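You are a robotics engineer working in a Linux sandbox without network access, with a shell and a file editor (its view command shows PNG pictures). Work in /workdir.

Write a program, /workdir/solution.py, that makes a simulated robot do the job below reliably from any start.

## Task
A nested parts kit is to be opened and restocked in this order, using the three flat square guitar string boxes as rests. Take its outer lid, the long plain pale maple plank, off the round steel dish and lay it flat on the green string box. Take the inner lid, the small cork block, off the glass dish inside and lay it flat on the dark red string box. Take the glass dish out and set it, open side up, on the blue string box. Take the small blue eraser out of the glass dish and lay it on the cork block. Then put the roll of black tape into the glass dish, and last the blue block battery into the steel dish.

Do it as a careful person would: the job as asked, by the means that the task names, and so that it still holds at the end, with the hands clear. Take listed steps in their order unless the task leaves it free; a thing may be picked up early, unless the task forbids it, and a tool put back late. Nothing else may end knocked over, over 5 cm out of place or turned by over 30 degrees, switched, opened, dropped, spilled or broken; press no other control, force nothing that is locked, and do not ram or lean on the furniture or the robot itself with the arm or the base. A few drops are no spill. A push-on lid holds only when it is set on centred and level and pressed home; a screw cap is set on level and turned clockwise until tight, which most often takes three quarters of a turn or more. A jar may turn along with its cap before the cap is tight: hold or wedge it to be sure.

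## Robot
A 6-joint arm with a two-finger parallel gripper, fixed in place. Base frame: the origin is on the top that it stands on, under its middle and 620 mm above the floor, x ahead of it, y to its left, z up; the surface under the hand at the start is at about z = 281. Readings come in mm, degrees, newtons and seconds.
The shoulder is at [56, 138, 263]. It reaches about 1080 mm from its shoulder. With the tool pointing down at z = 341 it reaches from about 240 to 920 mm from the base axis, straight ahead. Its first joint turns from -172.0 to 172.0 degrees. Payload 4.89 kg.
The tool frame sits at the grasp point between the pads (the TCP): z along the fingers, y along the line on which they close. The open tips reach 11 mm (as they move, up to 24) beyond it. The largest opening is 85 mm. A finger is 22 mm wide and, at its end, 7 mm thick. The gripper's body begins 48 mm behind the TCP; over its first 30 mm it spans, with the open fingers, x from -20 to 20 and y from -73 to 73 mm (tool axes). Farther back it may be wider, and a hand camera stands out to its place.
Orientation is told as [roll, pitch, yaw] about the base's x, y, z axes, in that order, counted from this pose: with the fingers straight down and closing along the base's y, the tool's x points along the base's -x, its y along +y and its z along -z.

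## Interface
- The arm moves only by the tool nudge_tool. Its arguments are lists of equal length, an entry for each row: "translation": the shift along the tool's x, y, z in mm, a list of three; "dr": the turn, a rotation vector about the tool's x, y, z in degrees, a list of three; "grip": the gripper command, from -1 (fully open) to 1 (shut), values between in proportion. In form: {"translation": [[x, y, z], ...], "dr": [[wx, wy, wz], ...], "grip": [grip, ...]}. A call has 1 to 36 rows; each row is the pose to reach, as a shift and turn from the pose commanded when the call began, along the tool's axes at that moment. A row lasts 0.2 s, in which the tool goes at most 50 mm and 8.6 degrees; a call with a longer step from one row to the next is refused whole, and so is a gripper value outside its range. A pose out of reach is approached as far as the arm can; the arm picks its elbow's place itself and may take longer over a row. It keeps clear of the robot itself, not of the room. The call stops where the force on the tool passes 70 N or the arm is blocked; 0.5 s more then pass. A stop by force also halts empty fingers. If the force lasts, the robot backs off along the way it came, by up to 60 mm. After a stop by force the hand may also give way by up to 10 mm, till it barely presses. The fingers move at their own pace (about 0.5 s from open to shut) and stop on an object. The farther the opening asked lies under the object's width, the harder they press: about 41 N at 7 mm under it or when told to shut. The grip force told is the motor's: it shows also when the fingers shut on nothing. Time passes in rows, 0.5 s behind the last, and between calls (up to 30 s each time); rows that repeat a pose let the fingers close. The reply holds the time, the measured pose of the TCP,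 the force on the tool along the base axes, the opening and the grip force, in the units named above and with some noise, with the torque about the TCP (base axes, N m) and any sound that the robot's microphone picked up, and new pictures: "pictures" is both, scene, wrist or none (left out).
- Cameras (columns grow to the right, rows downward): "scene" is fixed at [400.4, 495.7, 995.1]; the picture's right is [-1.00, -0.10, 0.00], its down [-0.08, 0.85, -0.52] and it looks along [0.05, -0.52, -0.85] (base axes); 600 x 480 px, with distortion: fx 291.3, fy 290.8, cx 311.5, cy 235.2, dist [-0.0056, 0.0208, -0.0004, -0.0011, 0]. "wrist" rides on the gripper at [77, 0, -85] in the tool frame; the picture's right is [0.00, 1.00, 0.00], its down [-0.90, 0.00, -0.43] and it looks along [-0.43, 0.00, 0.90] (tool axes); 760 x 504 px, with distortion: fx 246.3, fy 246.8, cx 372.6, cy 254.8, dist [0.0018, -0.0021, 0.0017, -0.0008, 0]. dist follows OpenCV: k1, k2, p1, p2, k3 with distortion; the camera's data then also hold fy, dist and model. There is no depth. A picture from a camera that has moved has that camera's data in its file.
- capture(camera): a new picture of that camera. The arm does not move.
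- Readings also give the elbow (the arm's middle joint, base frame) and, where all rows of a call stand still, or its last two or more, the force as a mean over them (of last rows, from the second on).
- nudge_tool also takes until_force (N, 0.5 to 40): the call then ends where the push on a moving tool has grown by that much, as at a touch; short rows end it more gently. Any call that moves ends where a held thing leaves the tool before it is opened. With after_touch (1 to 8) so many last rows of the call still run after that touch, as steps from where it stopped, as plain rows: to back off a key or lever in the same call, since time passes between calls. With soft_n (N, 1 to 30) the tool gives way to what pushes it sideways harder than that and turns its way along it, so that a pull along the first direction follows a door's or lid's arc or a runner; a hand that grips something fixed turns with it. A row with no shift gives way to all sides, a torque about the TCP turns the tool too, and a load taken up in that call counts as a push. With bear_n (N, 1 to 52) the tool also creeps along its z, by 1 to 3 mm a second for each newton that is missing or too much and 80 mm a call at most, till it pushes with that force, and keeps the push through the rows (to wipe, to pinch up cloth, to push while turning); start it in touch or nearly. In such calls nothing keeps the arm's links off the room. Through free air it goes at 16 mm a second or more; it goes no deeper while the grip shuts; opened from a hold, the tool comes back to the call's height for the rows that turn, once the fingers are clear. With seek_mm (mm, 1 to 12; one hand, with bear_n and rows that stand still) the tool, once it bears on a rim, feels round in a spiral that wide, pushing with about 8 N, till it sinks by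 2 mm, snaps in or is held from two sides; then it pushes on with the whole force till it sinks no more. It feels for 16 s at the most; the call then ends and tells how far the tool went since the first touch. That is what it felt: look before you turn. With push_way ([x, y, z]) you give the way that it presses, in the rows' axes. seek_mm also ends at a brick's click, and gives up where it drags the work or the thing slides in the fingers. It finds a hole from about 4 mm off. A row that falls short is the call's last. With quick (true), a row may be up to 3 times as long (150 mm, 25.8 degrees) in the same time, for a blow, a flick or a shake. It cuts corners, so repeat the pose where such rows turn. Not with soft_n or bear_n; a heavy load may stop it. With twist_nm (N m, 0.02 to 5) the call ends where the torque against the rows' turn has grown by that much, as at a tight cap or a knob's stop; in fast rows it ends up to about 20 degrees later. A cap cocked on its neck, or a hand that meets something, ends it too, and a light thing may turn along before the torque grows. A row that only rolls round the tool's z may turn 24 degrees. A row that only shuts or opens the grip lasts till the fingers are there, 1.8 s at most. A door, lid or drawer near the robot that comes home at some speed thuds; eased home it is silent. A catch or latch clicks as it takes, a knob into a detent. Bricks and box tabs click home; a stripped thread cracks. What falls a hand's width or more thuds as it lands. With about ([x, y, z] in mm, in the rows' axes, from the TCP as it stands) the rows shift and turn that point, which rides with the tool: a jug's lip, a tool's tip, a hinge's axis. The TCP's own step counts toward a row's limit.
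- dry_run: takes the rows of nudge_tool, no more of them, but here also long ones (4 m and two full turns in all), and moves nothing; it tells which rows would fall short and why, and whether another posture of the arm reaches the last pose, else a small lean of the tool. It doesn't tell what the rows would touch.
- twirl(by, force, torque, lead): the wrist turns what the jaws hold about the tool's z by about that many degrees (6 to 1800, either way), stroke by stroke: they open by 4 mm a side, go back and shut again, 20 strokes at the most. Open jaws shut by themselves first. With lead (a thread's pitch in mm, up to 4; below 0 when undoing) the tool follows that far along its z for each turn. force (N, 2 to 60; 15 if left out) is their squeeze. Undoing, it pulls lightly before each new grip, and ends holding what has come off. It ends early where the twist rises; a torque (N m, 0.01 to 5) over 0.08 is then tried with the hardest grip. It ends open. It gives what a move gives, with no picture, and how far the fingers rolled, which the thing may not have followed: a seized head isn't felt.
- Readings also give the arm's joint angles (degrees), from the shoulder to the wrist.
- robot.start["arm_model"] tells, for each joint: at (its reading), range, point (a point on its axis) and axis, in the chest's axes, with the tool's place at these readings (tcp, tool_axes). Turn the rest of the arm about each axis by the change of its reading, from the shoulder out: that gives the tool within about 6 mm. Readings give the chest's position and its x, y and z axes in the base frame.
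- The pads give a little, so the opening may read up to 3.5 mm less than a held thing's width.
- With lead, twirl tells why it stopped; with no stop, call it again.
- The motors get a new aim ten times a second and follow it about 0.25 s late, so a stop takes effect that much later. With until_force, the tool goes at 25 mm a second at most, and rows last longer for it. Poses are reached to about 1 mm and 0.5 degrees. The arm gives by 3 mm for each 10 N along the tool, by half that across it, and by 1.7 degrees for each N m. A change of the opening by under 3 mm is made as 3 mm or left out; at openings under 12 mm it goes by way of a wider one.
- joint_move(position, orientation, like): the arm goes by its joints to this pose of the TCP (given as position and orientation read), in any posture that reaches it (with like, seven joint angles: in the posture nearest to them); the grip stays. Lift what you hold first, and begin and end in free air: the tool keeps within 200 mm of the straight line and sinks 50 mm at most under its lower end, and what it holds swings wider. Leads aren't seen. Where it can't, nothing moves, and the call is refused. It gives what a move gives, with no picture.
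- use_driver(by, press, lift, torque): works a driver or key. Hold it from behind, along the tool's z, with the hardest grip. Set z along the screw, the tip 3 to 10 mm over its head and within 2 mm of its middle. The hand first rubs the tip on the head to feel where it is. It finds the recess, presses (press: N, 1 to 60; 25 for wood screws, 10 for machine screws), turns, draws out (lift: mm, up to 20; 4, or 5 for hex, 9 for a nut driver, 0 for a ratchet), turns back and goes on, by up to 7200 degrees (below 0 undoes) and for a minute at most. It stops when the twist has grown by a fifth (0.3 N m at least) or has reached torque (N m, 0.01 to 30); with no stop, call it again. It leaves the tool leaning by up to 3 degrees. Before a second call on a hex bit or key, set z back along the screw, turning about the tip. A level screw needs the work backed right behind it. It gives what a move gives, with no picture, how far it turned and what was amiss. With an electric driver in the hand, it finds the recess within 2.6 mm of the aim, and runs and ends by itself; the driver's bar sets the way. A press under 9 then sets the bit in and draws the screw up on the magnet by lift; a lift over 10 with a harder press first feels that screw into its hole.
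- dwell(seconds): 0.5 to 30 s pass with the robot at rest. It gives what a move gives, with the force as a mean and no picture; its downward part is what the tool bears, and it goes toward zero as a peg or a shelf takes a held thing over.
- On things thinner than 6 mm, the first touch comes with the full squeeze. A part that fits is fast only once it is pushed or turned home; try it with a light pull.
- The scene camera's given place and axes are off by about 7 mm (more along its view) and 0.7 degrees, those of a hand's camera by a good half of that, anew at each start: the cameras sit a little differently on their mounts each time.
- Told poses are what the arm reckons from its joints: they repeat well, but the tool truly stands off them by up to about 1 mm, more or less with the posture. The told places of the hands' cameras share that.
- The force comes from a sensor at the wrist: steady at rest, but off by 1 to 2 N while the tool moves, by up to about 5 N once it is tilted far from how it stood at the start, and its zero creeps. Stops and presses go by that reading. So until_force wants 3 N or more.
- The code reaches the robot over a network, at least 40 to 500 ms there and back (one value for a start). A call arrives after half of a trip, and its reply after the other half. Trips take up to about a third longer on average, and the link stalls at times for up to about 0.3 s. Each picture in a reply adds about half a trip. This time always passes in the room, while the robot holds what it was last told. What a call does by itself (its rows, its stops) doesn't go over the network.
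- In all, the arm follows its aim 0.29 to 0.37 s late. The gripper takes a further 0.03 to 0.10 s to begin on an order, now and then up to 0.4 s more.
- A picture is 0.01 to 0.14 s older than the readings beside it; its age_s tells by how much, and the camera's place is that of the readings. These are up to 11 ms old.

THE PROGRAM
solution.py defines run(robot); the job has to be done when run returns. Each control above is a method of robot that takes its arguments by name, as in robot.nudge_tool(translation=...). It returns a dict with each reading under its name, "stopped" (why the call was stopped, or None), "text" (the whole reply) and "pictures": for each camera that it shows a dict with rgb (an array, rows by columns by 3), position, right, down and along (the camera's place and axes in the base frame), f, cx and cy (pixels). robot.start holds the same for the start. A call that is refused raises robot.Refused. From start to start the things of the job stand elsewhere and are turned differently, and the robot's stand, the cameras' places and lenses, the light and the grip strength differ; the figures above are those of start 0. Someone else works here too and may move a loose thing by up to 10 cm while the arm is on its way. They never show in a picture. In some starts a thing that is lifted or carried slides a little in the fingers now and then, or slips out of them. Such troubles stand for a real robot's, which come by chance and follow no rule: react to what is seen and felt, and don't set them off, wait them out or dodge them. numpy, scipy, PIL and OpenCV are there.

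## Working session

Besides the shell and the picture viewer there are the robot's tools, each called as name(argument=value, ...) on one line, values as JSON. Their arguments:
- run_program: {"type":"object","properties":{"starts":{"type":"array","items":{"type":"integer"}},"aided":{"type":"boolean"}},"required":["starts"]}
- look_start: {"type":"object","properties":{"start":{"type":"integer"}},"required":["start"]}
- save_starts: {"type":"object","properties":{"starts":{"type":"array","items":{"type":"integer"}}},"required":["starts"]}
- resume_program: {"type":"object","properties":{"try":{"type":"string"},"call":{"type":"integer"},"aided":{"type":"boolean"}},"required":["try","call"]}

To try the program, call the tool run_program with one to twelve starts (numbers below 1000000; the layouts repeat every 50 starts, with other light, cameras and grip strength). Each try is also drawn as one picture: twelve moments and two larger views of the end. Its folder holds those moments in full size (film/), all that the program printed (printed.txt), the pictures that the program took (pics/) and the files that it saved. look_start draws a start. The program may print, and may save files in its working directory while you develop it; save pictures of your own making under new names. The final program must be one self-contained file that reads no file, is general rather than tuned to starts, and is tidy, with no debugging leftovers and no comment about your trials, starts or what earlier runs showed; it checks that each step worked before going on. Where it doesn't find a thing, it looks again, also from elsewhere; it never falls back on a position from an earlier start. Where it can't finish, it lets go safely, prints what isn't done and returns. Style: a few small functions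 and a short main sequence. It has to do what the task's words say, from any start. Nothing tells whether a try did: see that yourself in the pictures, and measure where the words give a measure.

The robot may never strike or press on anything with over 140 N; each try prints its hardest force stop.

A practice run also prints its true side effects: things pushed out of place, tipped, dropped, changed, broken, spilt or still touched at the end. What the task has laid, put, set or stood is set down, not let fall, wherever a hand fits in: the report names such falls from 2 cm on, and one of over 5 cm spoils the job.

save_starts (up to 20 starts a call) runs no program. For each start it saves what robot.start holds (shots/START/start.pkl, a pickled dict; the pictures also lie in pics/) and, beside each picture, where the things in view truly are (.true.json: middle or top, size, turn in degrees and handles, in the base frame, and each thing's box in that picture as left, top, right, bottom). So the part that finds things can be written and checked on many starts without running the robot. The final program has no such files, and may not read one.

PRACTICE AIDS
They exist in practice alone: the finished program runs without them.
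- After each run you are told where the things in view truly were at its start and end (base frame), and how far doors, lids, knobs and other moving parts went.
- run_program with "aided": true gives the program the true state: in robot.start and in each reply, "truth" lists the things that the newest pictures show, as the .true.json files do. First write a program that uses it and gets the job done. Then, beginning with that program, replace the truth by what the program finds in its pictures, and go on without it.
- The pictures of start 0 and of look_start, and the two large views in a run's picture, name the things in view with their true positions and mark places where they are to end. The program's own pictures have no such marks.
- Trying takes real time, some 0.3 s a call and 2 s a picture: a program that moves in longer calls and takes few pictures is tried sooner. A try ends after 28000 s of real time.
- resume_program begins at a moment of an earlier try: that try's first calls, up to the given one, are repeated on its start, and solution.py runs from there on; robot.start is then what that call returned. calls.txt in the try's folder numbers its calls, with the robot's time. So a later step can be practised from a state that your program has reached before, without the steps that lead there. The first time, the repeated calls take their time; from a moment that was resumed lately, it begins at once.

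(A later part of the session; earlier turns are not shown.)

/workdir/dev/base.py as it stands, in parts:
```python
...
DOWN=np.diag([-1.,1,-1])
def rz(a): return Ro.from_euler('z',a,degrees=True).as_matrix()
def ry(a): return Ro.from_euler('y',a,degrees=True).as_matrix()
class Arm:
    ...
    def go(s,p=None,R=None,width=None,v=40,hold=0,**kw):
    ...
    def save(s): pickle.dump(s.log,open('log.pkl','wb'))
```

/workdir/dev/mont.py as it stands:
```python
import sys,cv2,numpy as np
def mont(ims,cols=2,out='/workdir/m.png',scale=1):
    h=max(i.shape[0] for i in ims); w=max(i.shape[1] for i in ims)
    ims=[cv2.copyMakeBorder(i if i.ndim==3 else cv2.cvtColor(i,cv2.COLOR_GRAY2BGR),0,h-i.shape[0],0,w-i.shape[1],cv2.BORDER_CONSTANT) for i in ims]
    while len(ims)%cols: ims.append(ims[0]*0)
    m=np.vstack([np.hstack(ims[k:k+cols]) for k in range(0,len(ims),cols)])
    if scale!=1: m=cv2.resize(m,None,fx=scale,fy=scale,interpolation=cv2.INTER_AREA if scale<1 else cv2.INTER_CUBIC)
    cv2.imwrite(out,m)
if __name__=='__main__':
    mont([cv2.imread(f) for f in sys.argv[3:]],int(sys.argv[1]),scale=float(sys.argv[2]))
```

resume_program(try="004_start0", call=41, aided=true)

```text
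start 0: the program ran to its end; ended at 187 s after 64 calls; force stops 0; side effects: glass dish was dropped, not set down; glass dish was let fall 9 cm into its place; picture: runs/005_start0/film.png
truly, at the start (base frame, mm): maple blank middle [680.0, 200.0, 342.0], turned 180.0 degrees; green string box middle [630.0, -80.0, 286.0], turned -71.0 degrees; red string box middle [679.0, 380.0, 286.0], turned 57.0 degrees; glass dish middle [680.0, 200.0, 307.0], turned 180.0 degrees; blue string box middle [516.0, 406.0, 286.0], turned -61.0 degrees; black insulating tape middle [743.0, 39.0, 290.0], turned -18.0 degrees; block battery middle [946.0, 12.0, 305.0], turned 71.0 degrees; steel parts dish middle [680.0, 200.0, 302.0], turned 180.0 degrees; kitchen scale tare button middle [305.0, 86.0, 300.0], slid to -0.0 (shut 0.0, open 2.0); kitchen scale middle [360.0, 0.0, 290.0], turned 180.0 degrees; lab beaker middle [515.0, -70.0, 329.0], turned 180.0 degrees
truly, at the end (base frame, mm): maple blank middle [430.0, 300.0, 297.0], turned -90.0 degrees; green string box middle [630.0, -80.0, 286.0], turned -71.0 degrees; cork sanding block middle [680.0, 380.0, 296.0], turned 180.0 degrees; red string box middle [679.0, 380.0, 286.0], turned 57.0 degrees; glass dish middle [533.0, 407.0, 302.0], turned -176.0 degrees; blue string box middle [516.0, 406.0, 286.0], turned -61.0 degrees; blue fret eraser middle [679.0, 381.0, 304.0], turned -180.0 degrees; black insulating tape middle [684.0, 76.0, 290.0], turned -19.0 degrees; block battery middle [946.0, 12.0, 305.0], turned 71.0 degrees; steel parts dish middle [680.0, 200.0, 302.0], turned -180.0 degrees; yellow polishing cloth middle [907.0, 297.0, 283.0], its own corners [[966.0, 387.0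, 282.0], [815.0, 358.0, 283.0], [853.0, 210.0, 284.0], [999.0, 237.0, 283.0]], 97% lying open; kitchen scale tare button middle [305.0, 86.0, 300.0], slid to -0.0 (shut 0.0, open 2.0)
truly, parts that move: kitchen scale tare button slides from 0 (shut) to 2 (open) mm: -0 at the start, -0 to -0 on the way, -0 at the end; white jig wire turns from -8 (shut) to 22 (open) degrees: 12 at the start, 12 to 12 on the way, 12 at the end; red pliers handle turns from 0 (shut) to 32 (open) degrees: -0 at the start, -0 to -0 on the way, -0 at the end
 changed by as much as was asked; the commanded pose now lies on the row's line, as far along as the tool got t 154.8
go [679.7 380.3 326.3] -> [679.6, 380.3, 326.0] [0.0, -0.3, 0.0] F [0.6, 0.2, 0.7] M [-0.03, 0.07, 0.0] w 22.0 0.0 None t 156.5
go [680. 380. 400.] -> [679.7, 379.4, 400.2] [0.0, -0.4, 0.0] F [0.2, -0.3, 0.0] M [0.03, 0.02, 0.0] w 22.0 0.1 None t 158.0
go [730. 380. 380.] -> [730.5, 380.7, 380.2] [0.0, -0.3, 0.0] F [0.3, -0.5, -0.1] M [0.05, 0.03, 0.01] w 85.3 0.1 None t 159.5
{'name': 'cork sanding block', 'centre': [680.0, 380.0, 296.0], 'yaw': 180.0, 'tilt': 0, 'foot_top_z': [290.0, 302.0]}
{'name': 'blue fret eraser', 'centre': [679.0, 381.0, 304.0], 'yaw': -180.0, 'tilt': 0, 'foot_top_z': [302.0, 306.0]}
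go [743.  39. 400.] -> [742.9, 38.6, 399.3] [0.2, -0.4, 0.0] F [0.3, -0.3, 0.4] M [0.03, 0.04, 0.01] w 70.5 0.1 None t 163.1
go [743.  39. 308.] -> [742.8, 38.9, 307.8] [0.1, -0.2, 0.0] F [-0.1, -0.4, 0.3] M [0.04, -0.02, 0.01] w 70.5 0.0 None t 165.1
go [742.8  38.9 307.8] -> [742.8, 38.9, 308.0] [0.1, -0.2, 0.0] F [0.0, -0.3, 0.4] M [0.03, -0.01, 0.01] w 44.4 0.1 None t 167.0
go [743.  39. 400.] -> [742.6, 39.2, 399.8] [0.1, -0.2, 0.0] F [0.4, 0.5, 0.2] M [-0.07, 0.06, 0.0] w 44.4 0.0 None t 169.1
{'name': 'black insulating tape', 'centre': [684.0, 76.0, 290.0], 'yaw': -19.0, 'tilt': 0, 'foot_top_z': [281.0, 298.0]}
go [517. 408. 400.] -> [517.3, 409.1, 400.1] [-0.1, -0.3, 0.0] F [0.9, 0.2, -0.4] M [-0.01, 0.13, 0.0] w 44.4 0.0 None t 173.0
go [517. 408. 350.] -> [516.9, 407.7, 349.8] [0.0, -0.2, 0.0] F [0.7, 0.2, 0.5] M [-0.04, 0.09, 0.01] w 44.4 0.0 None t 174.5
go [517. 408. 305.] -> [516.9, 407.8, 315.7] [0.0, -0.2, 0.0] F [1.3, 0.1, 1.2] M [-0.04, 0.18, 0.01] w 44.4 0.2 stopped in row 20: the force on the tool changed by as much as was asked; the commanded pose now lies on the row's line, as far along as the tool got t 180.2
go [516.9 407.8 315.7] -> [516.9, 407.9, 315.5] [0.0, -0.2, 0.0] F [1.3, 0.1, 0.0] M [-0.02, 0.19, 0.01] w 56.0 0.0 None t 181.9
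go [517. 408. 400.] -> [517.7, 407.9, 399.6] [0.0, -0.2, 0.0] F [0.7, -0.1, 0.4] M [0.01, 0.09, -0.01] w 56.0 0.1 None t 184.2
go [567. 408. 380.] -> [566.7, 407.3, 380.6] [0.0, -0.1, 0.0] F [0.7, 0.4, 1.1] M [-0.08, 0.09, 0.01] w 84.7 0.0 None t 185.7
{'name': 'glass dish', 'centre': [533.0, 407.0, 302.0], 'yaw': -176.0, 'tilt': 0, 'foot_top_z': [290.0, 314.0]}
{'name': 'black insulating tape', 'centre': [684.0, 76.0, 290.0], 'yaw': -19.0, 'tilt': 0, 'foot_top_z': [281.0, 298.0]}
```

```bash
cd /workdir/runs/005_start0; sed 's/: the force on the tool.*got//; s/M \[[^]]*\]//' printed.txt | grep -v '^go \[560' | head -52; cd pics; ls *wrist.png | tr '\n' ' '; python3 /workdir/dev/mont.py 3 0.7 $(ls *wrist.png | sed -n '3,8p;10,11p;14p')
```

```text
go [740. 200. 400.] -> [740.1, 200.1, 399.8] [-0.2, 0.1, 0.0] F [-0.4, 0.0, 0.4]  w 84.7 0.0 None t 69.5
TIP 85.3 10.800000000000011
TIP 76.0 14.0
TIP 56.3 19.399999999999977
TIP 39.7 22.69999999999999
TIP 24.4 23.80000000000001
TIP 14.5 24.100000000000023
TIP 0.0 23.69999999999999
go [680. 242. 400.] -> [679.8, 242.2, 400.3] [-0.1, 0.1, 0.0] F [1.0, -0.6, 0.1]  w 22.0 0.0 None t 108.9
go [680. 242. 350.] -> [680.9, 242.2, 350.1] [0.0, 0.1, 0.0] F [-0.1, -0.4, 0.8]  w 22.0 0.0 None t 110.4
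go [680. 242. 328.] -> [680.0, 242.0, 327.6] [0.0, 0.0, 0.0] F [-0.1, 0.4, 0.1]  w 22.0 0.1 None t 113.1
go [680.  242.  327.6] -> [680.3, 241.7, 329.1] [-0.4, 0.0, 0.0] F [-0.6, 0.4, 2.7]  w 4.1 37.3 None t 115.6
{'name': 'glass dish', 'centre': [680.0, 202.0, 308.0], 'yaw': -180.0, 'tilt': 1, 'foot_top_z': [295.0, 320.0]}
go [680. 242. 400.] -> [679.6, 241.2, 399.0] [0.0, 0.0, 0.0] F [0.5, 0.0, -0.6]  w 4.1 37.2 None t 119.2
{'name': 'glass dish', 'centre': [680.0, 202.0, 376.0], 'yaw': -180.0, 'tilt': 2, 'foot_top_z': [363.0, 390.0]}
{'name': 'blue fret eraser', 'centre': [680.0, 202.0, 370.0], 'yaw': 180.0, 'tilt': 2, 'foot_top_z': [368.0, 373.0]}
[0.34, -0.07, -0.39]
go [516. 448. 400.] -> [515.9, 448.3, 399.3] [0.0, 0.0, 0.0] F [-0.1, 0.1, -0.5]  w 4.1 37.2 None t 122.7
go [516. 448. 335.] -> [516.5, 448.3, 334.8] [0.0, 0.0, 0.0] F [0.3, 0.2, -0.5]  w 4.1 37.1 None t 124.4
go [516. 448. 310.] -> [516.5, 448.0, 325.4] [0.0, 0.0, 0.1] F [0.1, -0.2, 0.7]  w 4.1 37.3 stopped in row 9 t 127.1
{'name': 'glass dish', 'centre': [517.0, 408.0, 303.0], 'yaw': -180.0, 'tilt': 2, 'foot_top_z': [290.0, 317.0]}
{'name': 'blue fret eraser', 'centre': [517.0, 408.0, 297.0], 'yaw': 180.0, 'tilt': 2, 'foot_top_z': [295.0, 299.0]}
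go [516.5 448.  325.4] -> [516.4, 448.0, 325.3] [-0.1, 0.0, 0.0] F [0.1, -0.3, 0.5]  w 20.0 0.0 None t 129.5
go [516. 448. 380.] -> [515.4, 448.0, 379.6] [-0.1, 0.0, 0.0] F [0.5, -0.6, -0.4]  w 20.0 0.0 None t 131.4
go [566. 406. 380.] -> [565.6, 405.5, 379.9] [0.0, -0.3, 0.0] F [-0.7, 0.0, 0.2]  w 84.7 0.0 None t 133.5
go [576. 406. 345.] -> [576.3, 405.6, 345.0] [0.0, -0.2, 0.0] F [0.6, 0.3, 0.6]  w 85.3 0.0 None t 135.5
{'name': 'glass dish', 'centre': [517.0, 409.0, 302.0], 'yaw': -180.0, 'tilt': 0, 'foot_top_z': [290.0, 314.0]}
{'name': 'blue fret eraser', 'centre': [517.0, 408.0, 296.0], 'yaw': 180.0, 'tilt': 0, 'foot_top_z': [294.0, 298.0]}
go [517. 408. 360.] -> [516.9, 408.3, 359.9] [0.0, -0.4, 0.0] F [0.1, 0.0, 0.9]  w 24.1 0.1 None t 137.7
go [517. 408. 328.] -> [517.4, 408.5, 328.1] [0.0, -0.2, 0.0] F [-0.3, 0.2, -0.2]  w 23.5 0.0 None t 139.7
go [517. 408. 305.] -> [517.2, 408.6, 317.6] [0.0, -0.2, 0.0] F [-0.4, 0.4, 0.9]  w 23.5 0.2 stopped in row 8 t 142.2
go [517.2 408.6 318.8] -> [517.1, 408.5, 318.6] [0.0, -0.3, 0.0] F [-0.6, 0.0, 0.4]  w 23.5 0.1 None t 143.5
go [517.1 408.5 318.6] -> [517.3, 407.6, 318.6] [0.0, -0.3, 0.0] F [-0.6, 0.3, 0.8]  w 8.7 23.9 None t 145.4
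go [517. 408. 400.] -> [516.4, 408.3, 400.4] [0.0, -0.3, 0.0] F [0.3, -0.3, -0.3]  w 8.7 24.3 None t 148.1
{'name': 'glass dish', 'centre': [517.0, 408.0, 302.0], 'yaw': -180.0, 'tilt': 0, 'foot_top_z': [290.0, 314.0]}
{'name': 'blue fret eraser', 'centre': [516.0, 408.0, 378.0], 'yaw': -180.0, 'tilt': 0, 'foot_top_z': [376.0, 380.0]}
go [680. 380. 400.] -> [680.7, 379.4, 399.2] [0.0, -0.2, 0.0] F [-0.1, 0.7, 0.0]  w 8.7 23.8 None t 150.9
go [680. 380. 335.] -> [679.5, 380.3, 335.4] [0.0, -0.3, 0.0] F [0.0, 0.5, 0.3]  w 8.7 23.4 None t 152.4
go [680. 380. 310.] -> [679.7, 380.3, 326.3] [0.0, -0.3, 0.0] F [0.8, 0.5, 1.7]  w 8.7 24.0 stopped in row 7 t 154.8
go [679.7 380.3 326.3] -> [679.6, 380.3, 326.0] [0.0, -0.3, 0.0] F [0.6, 0.2, 0.7]  w 22.0 0.0 None t 156.5
go [680. 380. 400.] -> [679.7, 379.4, 400.2] [0.0, -0.4, 0.0] F [0.2, -0.3, 0.0]  w 22.0 0.1 None t 158.0
go [730. 380. 380.] -> [730.5, 380.7, 380.2] [0.0, -0.3, 0.0] F [0.3, -0.5, -0.1]  w 85.3 0.1 None t 159.5
{'name': 'cork sanding block', 'centre': [680.0, 380.0, 296.0], 'yaw': 180.0, 'tilt': 0, 'foot_top_z': [290.0, 302.0]}
{'name': 'blue fret eraser', 'centre': [679.0, 381.0, 304.0], 'yaw': -180.0, 'tilt': 0, 'foot_top_z': [302.0, 306.0]}
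go [743.  39. 400.] -> [742.9, 38.6, 399.3] [0.2, -0.4, 0.0] F [0.3, -0.3, 0.4]  w 70.5 0.1 None t 163.1
go [743.  39. 308.] -> [742.8, 38.9, 307.8] [0.1, -0.2, 0.0] F [-0.1, -0.4, 0.3]  w 70.5 0.0 None t 165.1
go [742.8  38.9 307.8] -> [742.8, 38.9, 308.0] [0.1, -0.2, 0.0] F [0.0, -0.3, 0.4]  w 44.4 0.1 None t 167.0
go [743.  39. 400.] -> [742.6, 39.2, 399.8] [0.1, -0.2, 0.0] F [0.4, 0.5, 0.2]  w 44.4 0.0 None t 169.1
{'name': 'black insulating tape', 'centre': [684.0, 76.0, 290.0], 'yaw': -19.0, 'tilt': 0, 'foot_top_z': [281.0, 298.0]}
go [517. 408. 400.] -> [517.3, 409.1, 400.1] [-0.1, -0.3, 0.0] F [0.9, 0.2, -0.4]  w 44.4 0.0 None t 173.0
go [517. 408. 350.] -> [516.9, 407.7, 349.8] [0.0, -0.2, 0.0] F [0.7, 0.2, 0.5]  w 44.4 0.0 None t 174.5
go [517. 408. 305.] -> [516.9, 407.8, 315.7] [0.0, -0.2, 0.0] F [1.3, 0.1, 1.2]  w 44.4 0.2 stopped in row 20 t 180.2
055_wrist.png 083_wrist.png 086_wrist.png 088_wrist.png 093_wrist.png 098_wrist.png 100_wrist.png 103_wrist.png 109_wrist.png 111_wrist.png 119_wrist.png 125_wrist.png 129_wrist.png 135_wrist.png 
```

View /workdir/m.png

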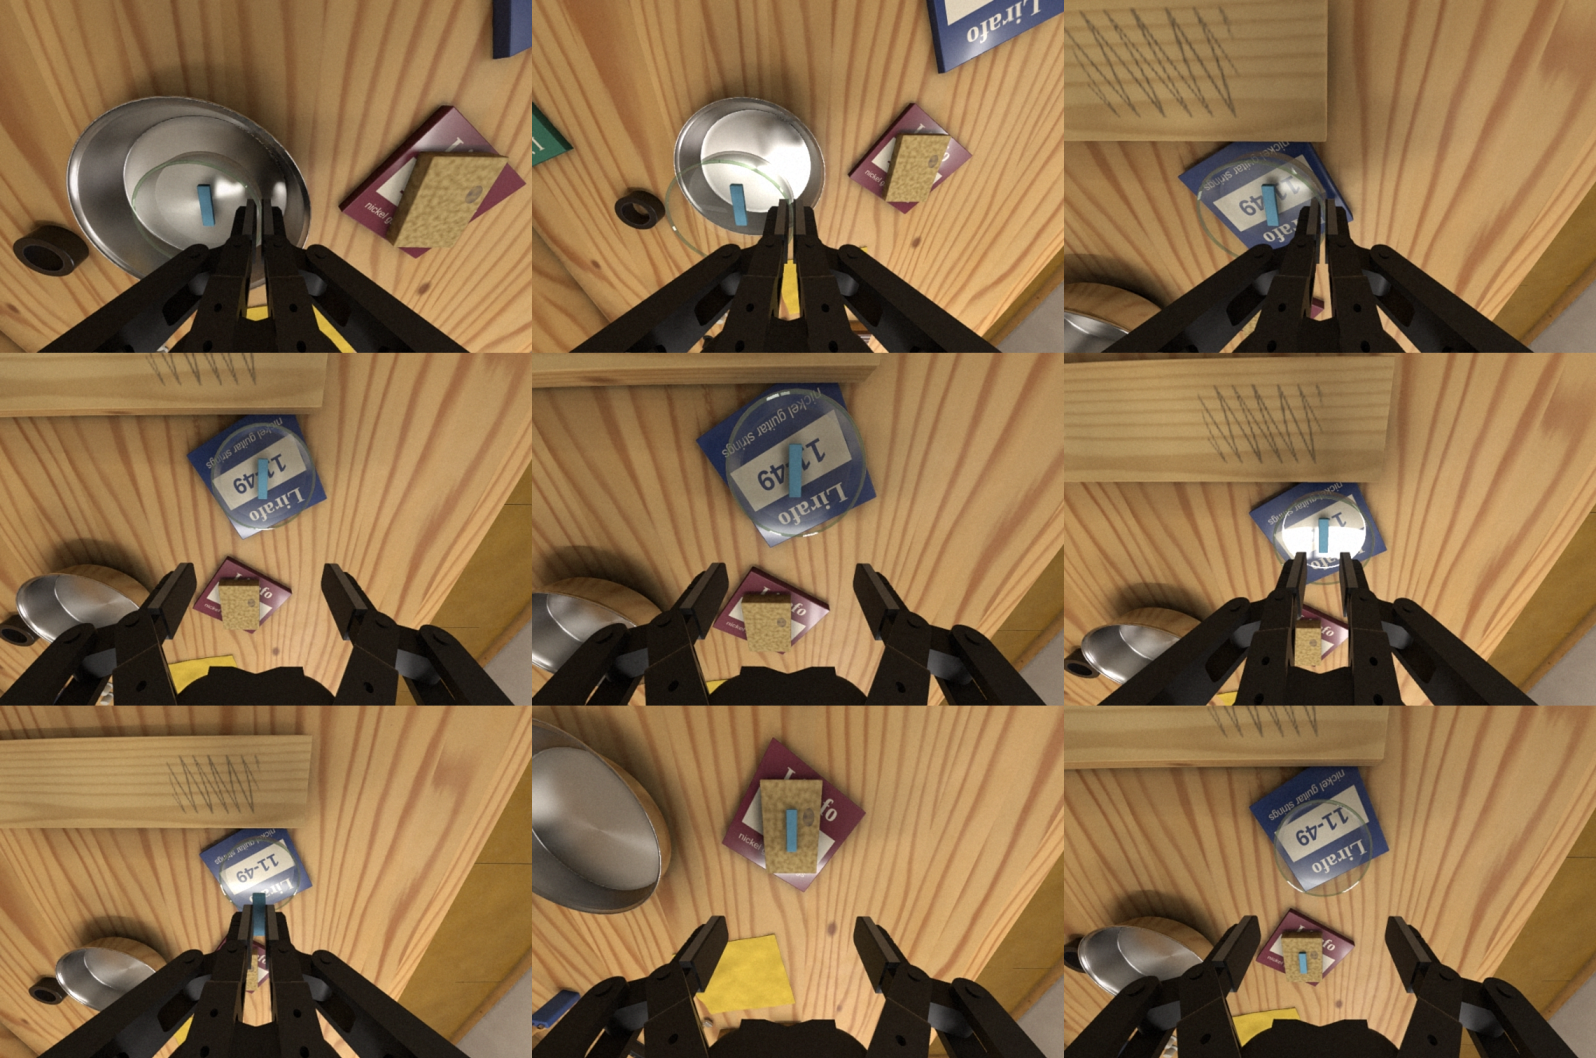

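```bash
cd /workdir; python3 - <<'E'
import pickle,numpy as np
for r in ('003','004','005'):
  L=pickle.load(open(f'runs/{r}_start0/log.pkl','rb'))
  for x in L:
    t=[t['centre'] for t in x['truth'] if 'tape' in t['name']]
    print(r,[ (c,p['position'].tolist()) for c,p in x['pictures'].items() if c=='wrist'],t)
E
ls runs/005_start0/film; python3 dev/mont.py 2 1.3 runs/003_start0/film/04_18s.png shots/25/pics/000_scene.png shots/20/pics/000_scene.png shots/29/pics/000_scene.png
```

```text
003 [('wrist', [283.8, 142.9, 683.6])] [[743.0, 39.0, 290.0]]
003 [('wrist', [602.6, 199.8, 645.4])] [[743.0, 39.0, 290.0]]
003 [('wrist', [603.0, 198.8, 515.8])] [[743.0, 39.0, 290.0]]
003 [('wrist', [603.1, 200.1, 434.7])] [[743.0, 39.0, 290.0]]
003 [('wrist', [603.1, 200.2, 435.0])] [[743.0, 39.0, 290.0]]
003 [('wrist', [603.0, 199.3, 534.5])] [[743.0, 39.0, 290.0]]
003 [('wrist', [603.0, 197.9, 514.6])] [[743.0, 39.0, 290.0]]
003 [] [[743.0, 39.0, 290.0]]
003 [('wrist', [652.9, 199.6, 465.6])] [[743.0, 39.0, 290.0]]
004 [('wrist', [652.9, 199.5, 465.4])] [[743.0, 39.0, 290.0]]
004 [('wrist', [603.4, 199.2, 427.0])] [[743.0, 39.0, 290.0]]
004 [('wrist', [602.8, 199.2, 485.7])] [[743.0, 39.0, 290.0]]
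004 [('wrist', [653.1, 379.4, 465.7])] [[743.0, 39.0, 290.0]]
004 [('wrist', [653.1, 199.5, 465.9])] [[743.0, 39.0, 290.0]]
004 [('wrist', [613.1, 199.6, 485.5])] [[743.0, 39.0, 290.0]]
004 [('wrist', [663.6, 199.7, 430.7])] [[743.0, 39.0, 290.0]]
005 [('wrist', [663.5, 199.8, 430.7])] [[743.0, 39.0, 290.0]]
005 [('wrist', [603.4, 241.4, 413.4])] [[743.0, 39.0, 290.0]]
005 [('wrist', [603.1, 241.9, 414.5])] [[743.0, 39.0, 290.0]]
005 [('wrist', [602.7, 240.5, 484.5])] [[743.0, 39.0, 290.0]]
005 [('wrist', [439.5, 447.5, 410.7])] [[743.0, 39.0, 290.0]]
005 [('wrist', [488.2, 405.1, 464.8])] [[743.0, 39.0, 290.0]]
005 [('wrist', [499.0, 405.0, 429.6])] [[743.0, 39.0, 290.0]]
005 [('wrist', [439.7, 407.8, 445.1])] [[743.0, 39.0, 290.0]]
005 [('wrist', [439.7, 407.1, 403.4])] [[743.0, 39.0, 290.0]]
005 [('wrist', [439.1, 407.8, 485.5])] [[743.0, 39.0, 290.0]]
005 [('wrist', [652.9, 380.0, 464.6])] [[743.0, 39.0, 290.0]]
005 [('wrist', [665.0, 38.3, 484.8])] [[684.0, 76.0, 290.0]]
005 [('wrist', [439.7, 406.8, 435.2])] [[684.0, 76.0, 290.0]]
005 [('wrist', [489.2, 406.5, 465.6])] [[684.0, 76.0, 290.0]]
00_35s.png
01_47s.png
02_59s.png
03_72s.png
04_83s.png
05_96s.png
06_109s.png
07_123s.png
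08_138s.png
09_155s.png
10_173s.png
11_187s.png
```

View /workdir/m.png

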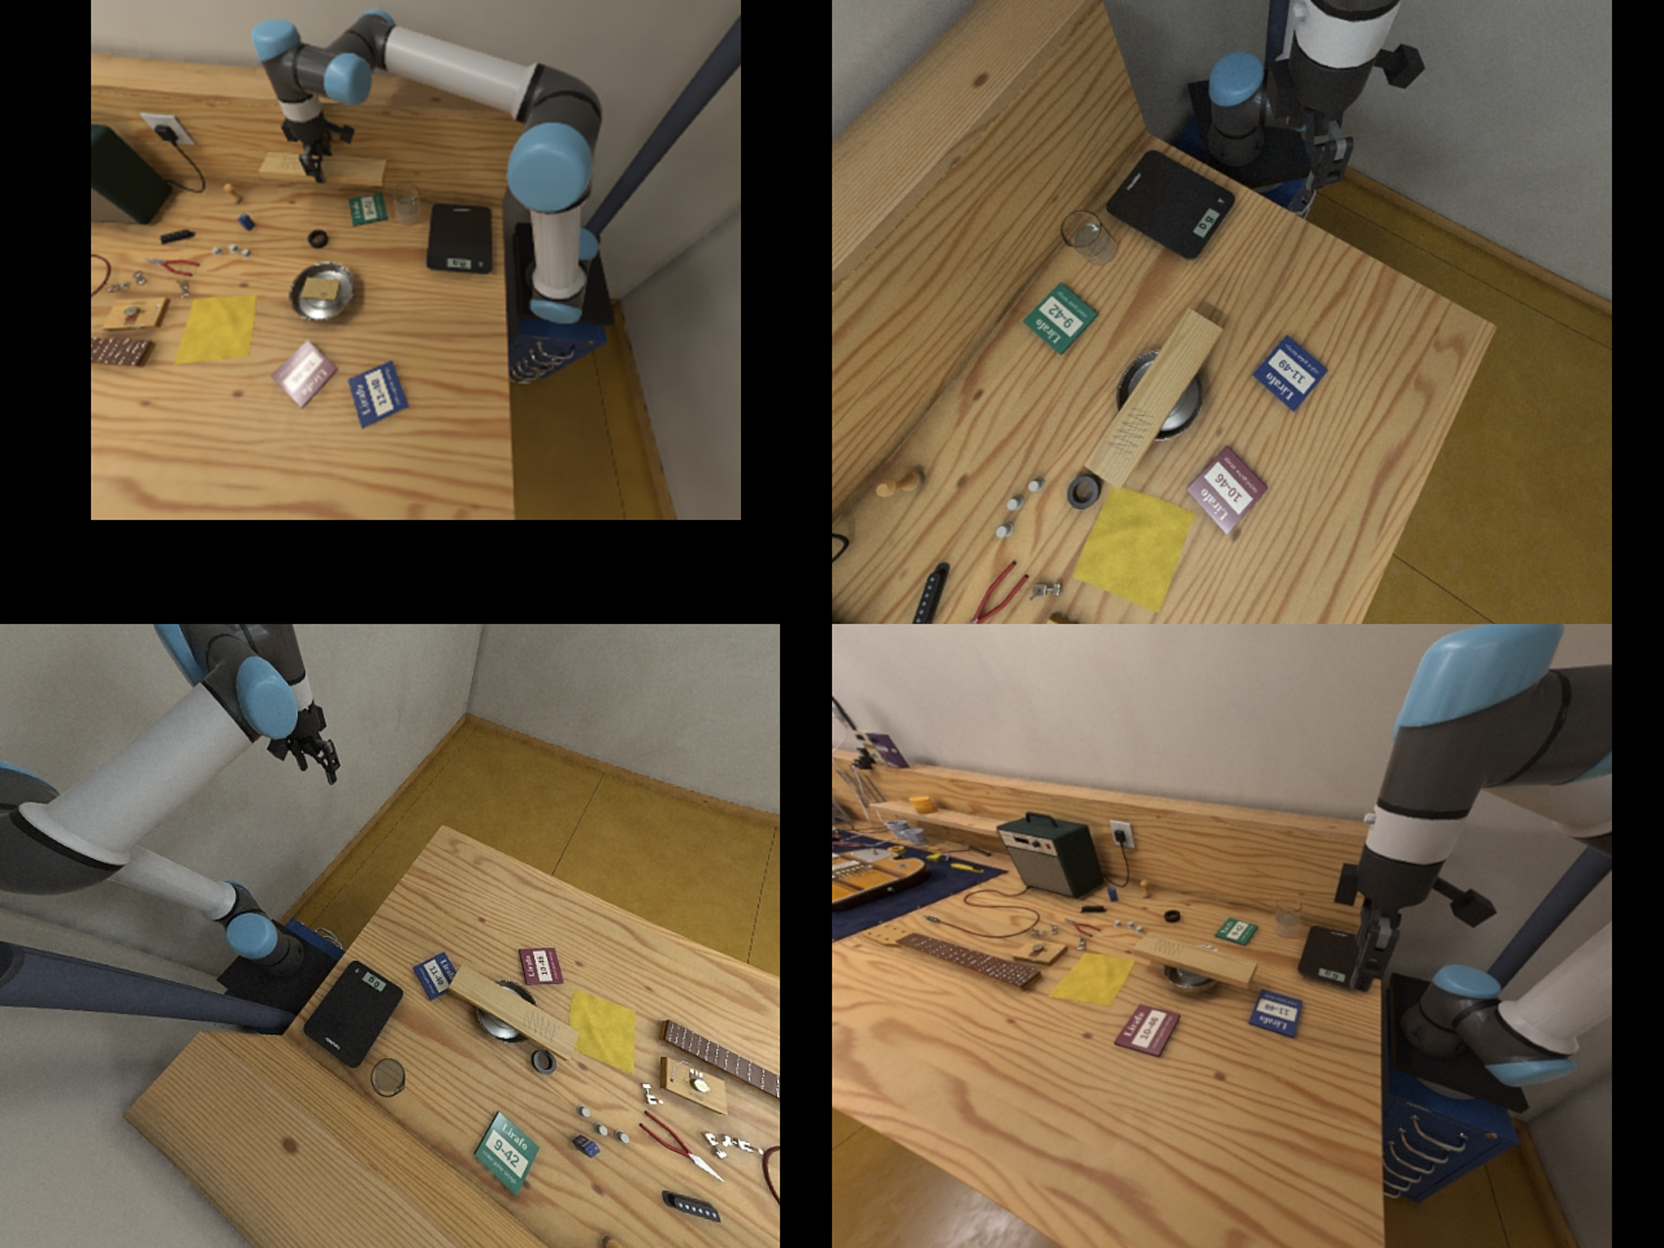

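```bash
cd /workdir; cat dev/base.py > solution.py; cat >> solution.py <<'E'
def run(robot):
    a=Arm(robot); T=a.truth
    c=np.array(T['maple blank']['centre']); c[2]=281
    b=np.degrees(np.arctan2(c[1],c[0]))
    for (u,v,h,yaw,tilt) in [(-130,0,300,0,0),(-130,-120,300,0,0),(-10,-150,280,0,0),(70,-150,240,0,15),(110,-60,240,0,25),(90,40,240,0,15),(0,100,280,0,0),(-40,0,240,60,0),(-20,-60,240,-60,0)]:
        a.go(c+rz(b)@[u,v,h],rz(b+yaw)@ry(-tilt)@DOWN,hold=1,pictures='wrist')
    pickle.dump(T,open('truth.pkl','wb'))
    a.save()
E
```

```text
(no output)
```

run_program(starts=[1,25,20,29], aided=true)

```text
start 1: the program ran to its end; ended at 19 s after 9 calls; force stops 0; side effects: none; picture: runs/006_start1/film.png
truly, at the start (base frame, mm): maple blank middle [680.0, 200.0, 342.0], turned 180.0 degrees; green string box middle [670.0, -91.0, 286.0], turned 87.0 degrees; red string box middle [729.0, 389.0, 286.0], turned -103.0 degrees; glass dish middle [680.0, 200.0, 307.0], turned 180.0 degrees; blue string box middle [478.0, 260.0, 286.0], turned -131.0 degrees; black insulating tape middle [792.0, -47.0, 290.0], turned 78.0 degrees; block battery middle [962.0, -33.0, 305.0], turned 35.0 degrees; steel parts dish middle [680.0, 200.0, 302.0], turned 180.0 degrees; lab beaker middle [515.0, -70.0, 329.0], turned 180.0 degrees; kitchen scale middle [360.0, 0.0, 290.0], turned 180.0 degrees; kitchen scale tare button middle [305.0, 86.0, 300.0], slid to -0.0 (shut 0.0, open 2.0)
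truly, at the end (base frame, mm): maple blank middle [680.0, 200.0, 342.0], turned 180.0 degrees; green string box middle [670.0, -91.0, 286.0], turned 87.0 degrees; red string box middle [729.0, 389.0, 286.0], turned -103.0 degrees; glass dish middle [680.0, 200.0, 307.0], turned 180.0 degrees; blue string box middle [478.0, 260.0, 286.0], turned -131.0 degrees; black insulating tape middle [792.0, -47.0, 290.0], turned 78.0 degrees; block battery middle [962.0, -33.0, 305.0], turned 35.0 degrees; steel parts dish middle [680.0, 200.0, 302.0], turned 180.0 degrees; lab beaker middle [515.0, -70.0, 329.0], turned 180.0 degrees; spare control knob middle [920.0, 100.0, 288.0], turned 180.0 degrees; yellow polishing cloth middle [907.0, 297.0, 283.0], its own corners [[966.0, 387.0, 282.0], [815.0, 358.0, 283.0], [853.0, 210.0, 284.0], [999.0, 237.0, 283.0]], 97% lying open; spare control knob middle [960.0, 88.0, 288.0], turned 180.0 degrees; spare control knob middle [1000.0, 100.0, 288.0], turned 180.0 degrees; kitchen scale middle [360.0, 0.0, 290.0], turned 180.0 degrees; spare machine head middle [1030.0, 214.0, 297.0], turned 120.0 degrees; kitchen scale tare button middle [305.0, 86.0, 300.0], slid to -0.0 (shut 0.0, open 2.0)
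truly, parts that move: kitchen scale tare button slides from 0 (shut) to 2 (open) mm: -0 at the start, -0 to -0 on the way, -0 at the end; white jig wire turns from -8 (shut) to 22 (open) degrees: 12 at the start, 12 to 12 on the way, 12 at the end; red pliers handle turns from 0 (shut) to 32 (open) degrees: -0 at the start, -0 to -0 on the way, -0 at the end
go [555.3 163.3 581. ] -> [554.9, 163.6, 580.8] [-0.1, 0.3, 16.4] F [-0.2, -0.3, 0.2] M [0.04, -0.02, -0.01] w 85.1 0.0 None t 1.8
go [589.1  48.2 581. ] -> [589.6, 47.5, 580.9] [0.1, -0.3, 16.4] F [0.1, 0.3, 0.2] M [-0.05, 0.02, 0.0] w 85.1 0.0 None t 3.6
go [712.7  53.3 561. ] -> [712.4, 53.4, 561.1] [0.0, -0.1, 16.4] F [-0.3, -0.3, 1.1] M [0.04, -0.04, 0.0] w 85.1 0.0 None t 5.4
go [789.5  75.8 521. ] -> [789.5, 75.8, 520.8] [-0.1, -14.8, 16.4] F [0.0, -0.2, -0.1] M [0.01, 0.0, 0.0] w 85.1 0.0 None t 7.0
go [802.5 173.5 521. ] -> [802.2, 173.7, 521.3] [-0.1, -24.8, 16.3] F [0.3, 0.0, -0.3] M [-0.01, 0.01, 0.0] w 85.1 0.1 None t 8.6
go [755.1 263.8 521. ] -> [754.6, 263.3, 521.3] [0.1, -15.2, 16.4] F [0.5, 0.2, 0.0] M [-0.04, 0.06, -0.01] w 85.1 0.1 None t 10.2
go [651.8 295.9 561. ] -> [652.7, 296.3, 560.3] [0.0, -0.2, 16.4] F [0.2, -0.3, 0.7] M [0.04, 0.03, -0.01] w 85.1 0.0 None t 11.8
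go [641.6 188.7 521. ] -> [641.7, 188.2, 521.9] [0.2, -0.1, 76.2] F [0.2, 0.5, 0.6] M [-0.08, 0.04, -0.01] w 85.1 0.0 None t 14.5
go [677.7 136.8 521. ] -> [677.7, 136.9, 521.1] [0.0, 0.0, -43.3] F [-0.4, 0.1, 0.5] M [-0.03, -0.04, -0.02] w 85.1 0.0 None t 18.5

start 25: the program ran to its end; ended at 18 s after 9 calls; force stops 0; side effects: none; picture: runs/006_start25/film.png
truly, at the start (base frame, mm): maple blank middle [339.0, 622.0, 342.0], turned -135.0 degrees; green string box middle [505.0, 438.0, 286.0], turned -52.0 degrees; red string box middle [263.0, 803.0, 286.0], turned -58.0 degrees; glass dish middle [339.0, 622.0, 307.0], turned -135.0 degrees; blue string box middle [106.0, 638.0, 286.0], turned -55.0 degrees; black insulating tape middle [500.0, 750.0, 290.0], turned 42.0 degrees; steel parts dish middle [339.0, 622.0, 302.0], turned -135.0 degrees; kitchen scale tare button middle [155.0, 276.0, 300.0], slid to -0.0 (shut 0.0, open 2.0); kitchen scale middle [255.0, 255.0, 290.0], turned -135.0 degrees; lab beaker middle [414.0, 315.0, 329.0], turned -135.0 degrees
truly, at the end (base frame, mm): maple blank middle [339.0, 622.0, 342.0], turned -135.0 degrees; green string box middle [505.0, 438.0, 286.0], turned -52.0 degrees; red string box middle [263.0, 803.0, 286.0], turned -58.0 degrees; glass dish middle [339.0, 622.0, 307.0], turned -135.0 degrees; blue string box middle [106.0, 638.0, 286.0], turned -55.0 degrees; black insulating tape middle [500.0, 750.0, 290.0], turned 42.0 degrees; steel parts dish middle [339.0, 622.0, 302.0], turned -135.0 degrees; lab beaker middle [414.0, 315.0, 329.0], turned -135.0 degrees; spare control knob middle [580.0, 721.0, 288.0], turned -135.0 degrees; yellow polishing cloth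 middle [431.0, 851.0, 283.0], its own corners [[410.0, 957.0, 282.0], [323.0, 829.0, 283.0], [455.0, 751.0, 284.0], [538.0, 874.0, 283.0]], 97% lying open; spare control knob middle [617.0, 741.0, 288.0], turned -135.0 degrees; spare control knob middle [636.0, 778.0, 288.0], turned -135.0 degrees; kitchen scale middle [255.0, 255.0, 290.0], turned -135.0 degrees; spare machine head middle [577.0, 880.0, 297.0], turned 165.0 degrees; kitchen scale tare button middle [155.0, 276.0, 300.0], slid to -0.0 (shut 0.0, open 2.0)
truly, parts that move: kitchen scale tare button slides from 0 (shut) to 2 (open) mm: -0 at the start, -0 to -0 on the way, -0 at the end; white jig wire turns from -8 (shut) to 22 (open) degrees: 12 at the start, 12 to 12 on the way, 12 at the end; red pliers handle turns from 0 (shut) to 32 (open) degrees: -0 at the start, -0 to -0 on the way, -0 at the end
go [276.8 507.9 581. ] -> [277.4, 507.9, 581.1] [0.2, 0.1, 61.4] F [0.1, 0.0, -0.2] M [-0.02, 0.04, 0.01] w 85.2 0.0 None t 2.5
go [382.2 450.4 581. ] -> [381.9, 450.4, 581.4] [-0.3, -0.1, 61.4] F [0.0, 0.1, 0.1] M [-0.03, 0.03, 0.01] w 85.2 0.1 None t 4.0
go [465.9 541.4 561. ] -> [465.3, 541.4, 560.2] [0.1, 0.0, 61.4] F [0.0, -0.1, -0.1] M [0.0, 0.0, 0.01] w 85.2 0.1 None t 5.7
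go [504.2 611.7 521. ] -> [504.7, 611.4, 521.8] [0.0, -14.9, 61.4] F [-0.7, -0.1, 0.4] M [0.03, -0.08, 0.01] w 85.2 0.0 None t 7.2
go [444.3 689.9 521. ] -> [443.9, 690.2, 520.4] [0.1, -25.1, 61.2] F [-1.2, -0.3, 1.1] M [0.03, -0.09, -0.04] w 85.2 0.0 None t 8.7
go [346.9 720.2 521. ] -> [346.7, 719.3, 521.5] [-0.1, -15.0, 61.5] F [-0.2, -0.1, 0.5] M [0.02, 0.03, 0.0] w 85.2 0.1 None t 10.4
go [251.2 669.9 561. ] -> [251.2, 669.7, 561.0] [-0.1, 0.0, 61.5] F [0.3, 0.1, 0.2] M [-0.01, 0.05, 0.02] w 85.2 0.1 None t 11.9
go [319.9 586.9 521. ] -> [320.5, 587.2, 520.8] [0.0, -0.2, 121.3] F [0.3, -0.3, 0.0] M [0.03, 0.04, 0.03] w 85.2 0.1 None t 14.4
go [382.1 575.7 521. ] -> [382.2, 575.4, 520.1] [0.0, 0.0, 1.5] F [-0.1, 0.1, -0.2] M [-0.02, 0.0, 0.02] w 85.2 0.0 None t 18.4

start 20: the program ran to its end; ended at 21 s after 9 calls; force stops 0; side effects: none; picture: runs/006_start20/film.png
truly, at the start (base frame, mm): maple blank middle [250.0, -680.0, 342.0], turned 90.0 degrees; green string box middle [-8.0, -805.0, 286.0], turned -97.0 degrees; red string box middle [418.0, -718.0, 286.0], turned 34.0 degrees; glass dish middle [250.0, -680.0, 307.0], turned 90.0 degrees; blue string box middle [243.0, -492.0, 286.0], turned -120.0 degrees; black insulating tape middle [196.0, -809.0, 290.0], turned -101.0 degrees; block battery middle [91.0, -931.0, 305.0], turned 151.0 degrees; steel parts dish middle [250.0, -680.0, 302.0], turned 90.0 degrees
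truly, at the end (base frame, mm): maple blank middle [250.0, -680.0, 342.0], turned 90.0 degrees; green string box middle [-8.0, -805.0, 286.0], turned -97.0 degrees; red string box middle [418.0, -718.0, 286.0], turned 34.0 degrees; glass dish middle [250.0, -680.0, 307.0], turned 90.0 degrees; blue string box middle [243.0, -492.0, 286.0], turned -120.0 degrees; black insulating tape middle [196.0, -809.0, 290.0], turned -101.0 degrees; block battery middle [91.0, -931.0, 305.0], turned 151.0 degrees; steel parts dish middle [250.0, -680.0, 302.0], turned 90.0 degrees; lab beaker middle [-20.0, -515.0, 329.0], turned 90.0 degrees; spare control knob middle [150.0, -920.0, 288.0], turned 90.0 degrees; yellow polishing cloth middle [347.0, -907.0, 283.0], its own corners [[437.0, -966.0, 282.0], [407.0, -815.0, 283.0], [260.0, -853.0, 284.0], [287.0, -999.0, 283.0]], 97% lying open; spare control knob middle [138.0, -960.0, 288.0], turned 90.0 degrees; spare control knob middle [150.0, -1000.0, 288.0], turned 90.0 degrees; kitchen scale middle [50.0, -360.0, 290.0], turned 90.0 degrees; spare machine head middle [264.0, -1030.0, 297.0], turned 30.0 degrees
truly, parts that move: kitchen scale tare button slides from 0 (shut) to 2 (open) mm: -0 at the start, -0 to -0 on the way, -0 at the end; white jig wire turns from -8 (shut) to 22 (open) degrees: 12 at the start, 12 to 12 on the way, 12 at the end; red pliers handle turns from 0 (shut) to 32 (open) degrees: -0 at the start, -0 to -0 on the way, -0 at the end
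go [ 205.1 -558.   581. ] -> [205.1, -558.1, 581.5] [0.0, 0.2, -69.7] F [1.1, -0.3, 0.2] M [0.05, 0.17, 0.01] w 85.1 0.0 None t 4.2
go [  92.5 -599.4  581. ] -> [92.0, -598.9, 580.7] [0.1, -0.3, -70.1] F [1.3, -0.2, 0.7] M [0.06, 0.2, 0.0] w 85.1 0.0 None t 5.7
go [ 105.8 -722.4  561. ] -> [106.9, -722.4, 560.5] [-0.3, 0.2, -69.6] F [0.9, -0.9, -0.3] M [0.12, 0.11, -0.02] w 85.1 0.0 None t 7.6
go [ 133.4 -797.5  521. ] -> [133.0, -797.2, 521.2] [0.3, -14.9, -69.8] F [0.8, 0.1, 0.3] M [-0.01, 0.11, -0.04] w 85.1 0.1 None t 9.2
go [ 231.6 -803.9  521. ] -> [231.4, -805.2, 521.2] [0.0, -25.3, -70.0] F [1.3, -0.3, 0.8] M [0.05, 0.17, -0.1] w 85.1 0.0 None t 11.6
go [ 318.6 -750.7  521. ] -> [318.6, -750.2, 521.0] [-0.1, -14.8, -69.5] F [0.8, -0.1, -0.1] M [-0.01, 0.1, -0.05] w 85.1 0.1 None t 13.1
go [ 343.9 -645.5  561. ] -> [343.9, -646.1, 560.9] [-0.2, -0.3, -69.9] F [1.2, 0.1, 0.4] M [-0.02, 0.17, 0.01] w 85.1 0.1 None t 14.6
go [ 236.2 -642.5  521. ] -> [235.9, -641.8, 520.6] [0.4, -0.2, -10.0] F [0.7, 0.0, 0.3] M [0.0, 0.08, 0.01] w 85.1 0.1 None t 17.2
go [ 186.8 -681.9  521. ] -> [187.1, -682.2, 520.7] [-0.2, 0.1, -129.7] F [1.0, 0.4, 0.2] M [-0.04, 0.15, -0.01] w 85.1 0.0 None t 21.1

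start 29: the program ran to its end; ended at 19 s after 9 calls; force stops 0; side effects: none; picture: runs/006_start29/film.png
truly, at the start (base frame, mm): maple blank middle [680.0, 200.0, 342.0], turned 180.0 degrees; green string box middle [649.0, -8.0, 286.0], turned -94.0 degrees; red string box middle [698.0, 375.0, 286.0], turned -85.0 degrees; glass dish middle [680.0, 200.0, 307.0], turned 180.0 degrees; blue string box middle [460.0, 234.0, 286.0], turned 1.0 degrees; black insulating tape middle [865.0, 3.0, 290.0], turned -14.0 degrees; block battery middle [1108.0, -14.0, 305.0], turned 51.0 degrees; steel parts dish middle [680.0, 200.0, 302.0], turned 180.0 degrees; kitchen scale tare button middle [305.0, 86.0, 300.0], slid to -0.0 (shut 0.0, open 2.0); kitchen scale middle [360.0, 0.0, 290.0], turned 180.0 degrees
truly, at the end (base frame, mm): maple blank middle [680.0, 200.0, 342.0], turned 180.0 degrees; green string box middle [649.0, -8.0, 286.0], turned -94.0 degrees; red string box middle [698.0, 375.0, 286.0], turned -85.0 degrees; glass dish middle [680.0, 200.0, 307.0], turned 180.0 degrees; blue string box middle [460.0, 234.0, 286.0], turned 1.0 degrees; black insulating tape middle [865.0, 3.0, 290.0], turned -14.0 degrees; block battery middle [1108.0, -14.0, 305.0], turned 51.0 degrees; steel parts dish middle [680.0, 200.0, 302.0], turned 180.0 degrees; lab beaker middle [515.0, -70.0, 329.0], turned 180.0 degrees; spare control knob middle [920.0, 100.0, 288.0], turned 180.0 degrees; yellow polishing cloth middle [907.0, 297.0, 283.0], its own corners [[967.0, 387.0, 282.0], [815.0, 357.0, 283.0], [853.0, 209.0, 284.0], [999.0, 237.0, 283.0]], 97% lying open; spare control knob middle [960.0, 88.0, 288.0], turned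 180.0 degrees; spare control knob middle [1000.0, 100.0, 288.0], turned 180.0 degrees; kitchen scale middle [360.0, 0.0, 290.0], turned 180.0 degrees; spare machine head middle [1030.0, 214.0, 297.0], turned 120.0 degrees; kitchen scale tare button middle [305.0, 86.0, 300.0], slid to -0.0 (shut 0.0, open 2.0)
truly, parts that move: kitchen scale tare button slides from 0 (shut) to 2 (open) mm: -0 at the start, -0 to -0 on the way, -0 at the end; white jig wire turns from -8 (shut) to 22 (open) degrees: 12 at the start, 12 to 12 on the way, 12 at the end; red pliers handle turns from 0 (shut) to 32 (open) degrees: -0 at the start, -0 to -0 on the way, -0 at the end
go [555.3 163.3 581. ] -> [555.8, 163.2, 580.7] [0.2, 0.3, 16.3] F [-0.6, -0.5, 0.5] M [0.05, -0.07, 0.0] w 85.2 0.2 None t 2.3
go [589.1  48.2 581. ] -> [588.7, 48.2, 581.6] [-0.2, -0.2, 16.3] F [0.3, 0.2, 0.1] M [-0.02, 0.07, 0.0] w 85.2 0.2 None t 3.9
go [712.7  53.3 561. ] -> [712.7, 54.3, 561.2] [0.1, 0.0, 16.8] F [-0.1, -0.1, 0.9] M [0.01, 0.0, 0.01] w 85.2 0.0 None t 5.7
go [789.5  75.8 521. ] -> [789.6, 75.9, 521.6] [-0.3, -15.0, 16.3] F [1.5, -1.4, 0.7] M [0.18, 0.23, 0.1] w 85.2 0.1 None t 7.3
go [802.5 173.5 521. ] -> [802.0, 173.6, 520.9] [0.1, -25.1, 16.2] F [2.1, -1.3, 1.5] M [0.12, 0.37, 0.17] w 85.2 0.1 None t 8.9
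go [755.1 263.8 521. ] -> [755.4, 263.7, 522.0] [-0.1, -15.3, 16.4] F [1.1, -0.4, 0.9] M [0.04, 0.18, 0.06] w 85.2 0.1 None t 10.4
go [651.8 295.9 561. ] -> [651.8, 295.5, 561.2] [0.3, 0.3, 16.7] F [-0.5, -0.7, 0.8] M [0.1, -0.07, -0.01] w 85.2 0.2 None t 12.0
go [641.6 188.7 521. ] -> [641.5, 188.3, 521.3] [0.0, -0.1, 76.2] F [0.0, 0.0, 0.7] M [0.0, 0.01, 0.0] w 85.2 0.1 None t 14.6
go [677.7 136.8 521. ] -> [677.6, 136.5, 521.3] [0.0, 0.0, -43.5] F [0.0, 0.6, 0.6] M [-0.08, 0.0, 0.0] w 85.2 0.1 None t 18.6
```

```bash
cd /workdir; python3 dev/mont.py 3 0.8 runs/006_start25/pics/00[1-9]_wrist.png; ls runs/006_start25/pics | tr '\n' ' '
```

```text
000_scene.json 000_scene.png 000_wrist.json 000_wrist.png 001_wrist.json 001_wrist.png 002_wrist.json 002_wrist.png 003_wrist.json 003_wrist.png 005_wrist.json 005_wrist.png 006_wrist.json 006_wrist.png 007_wrist.json 007_wrist.png 008_wrist.json 008_wrist.png 010_wrist.json 010_wrist.png 011_wrist.json 011_wrist.png 
```

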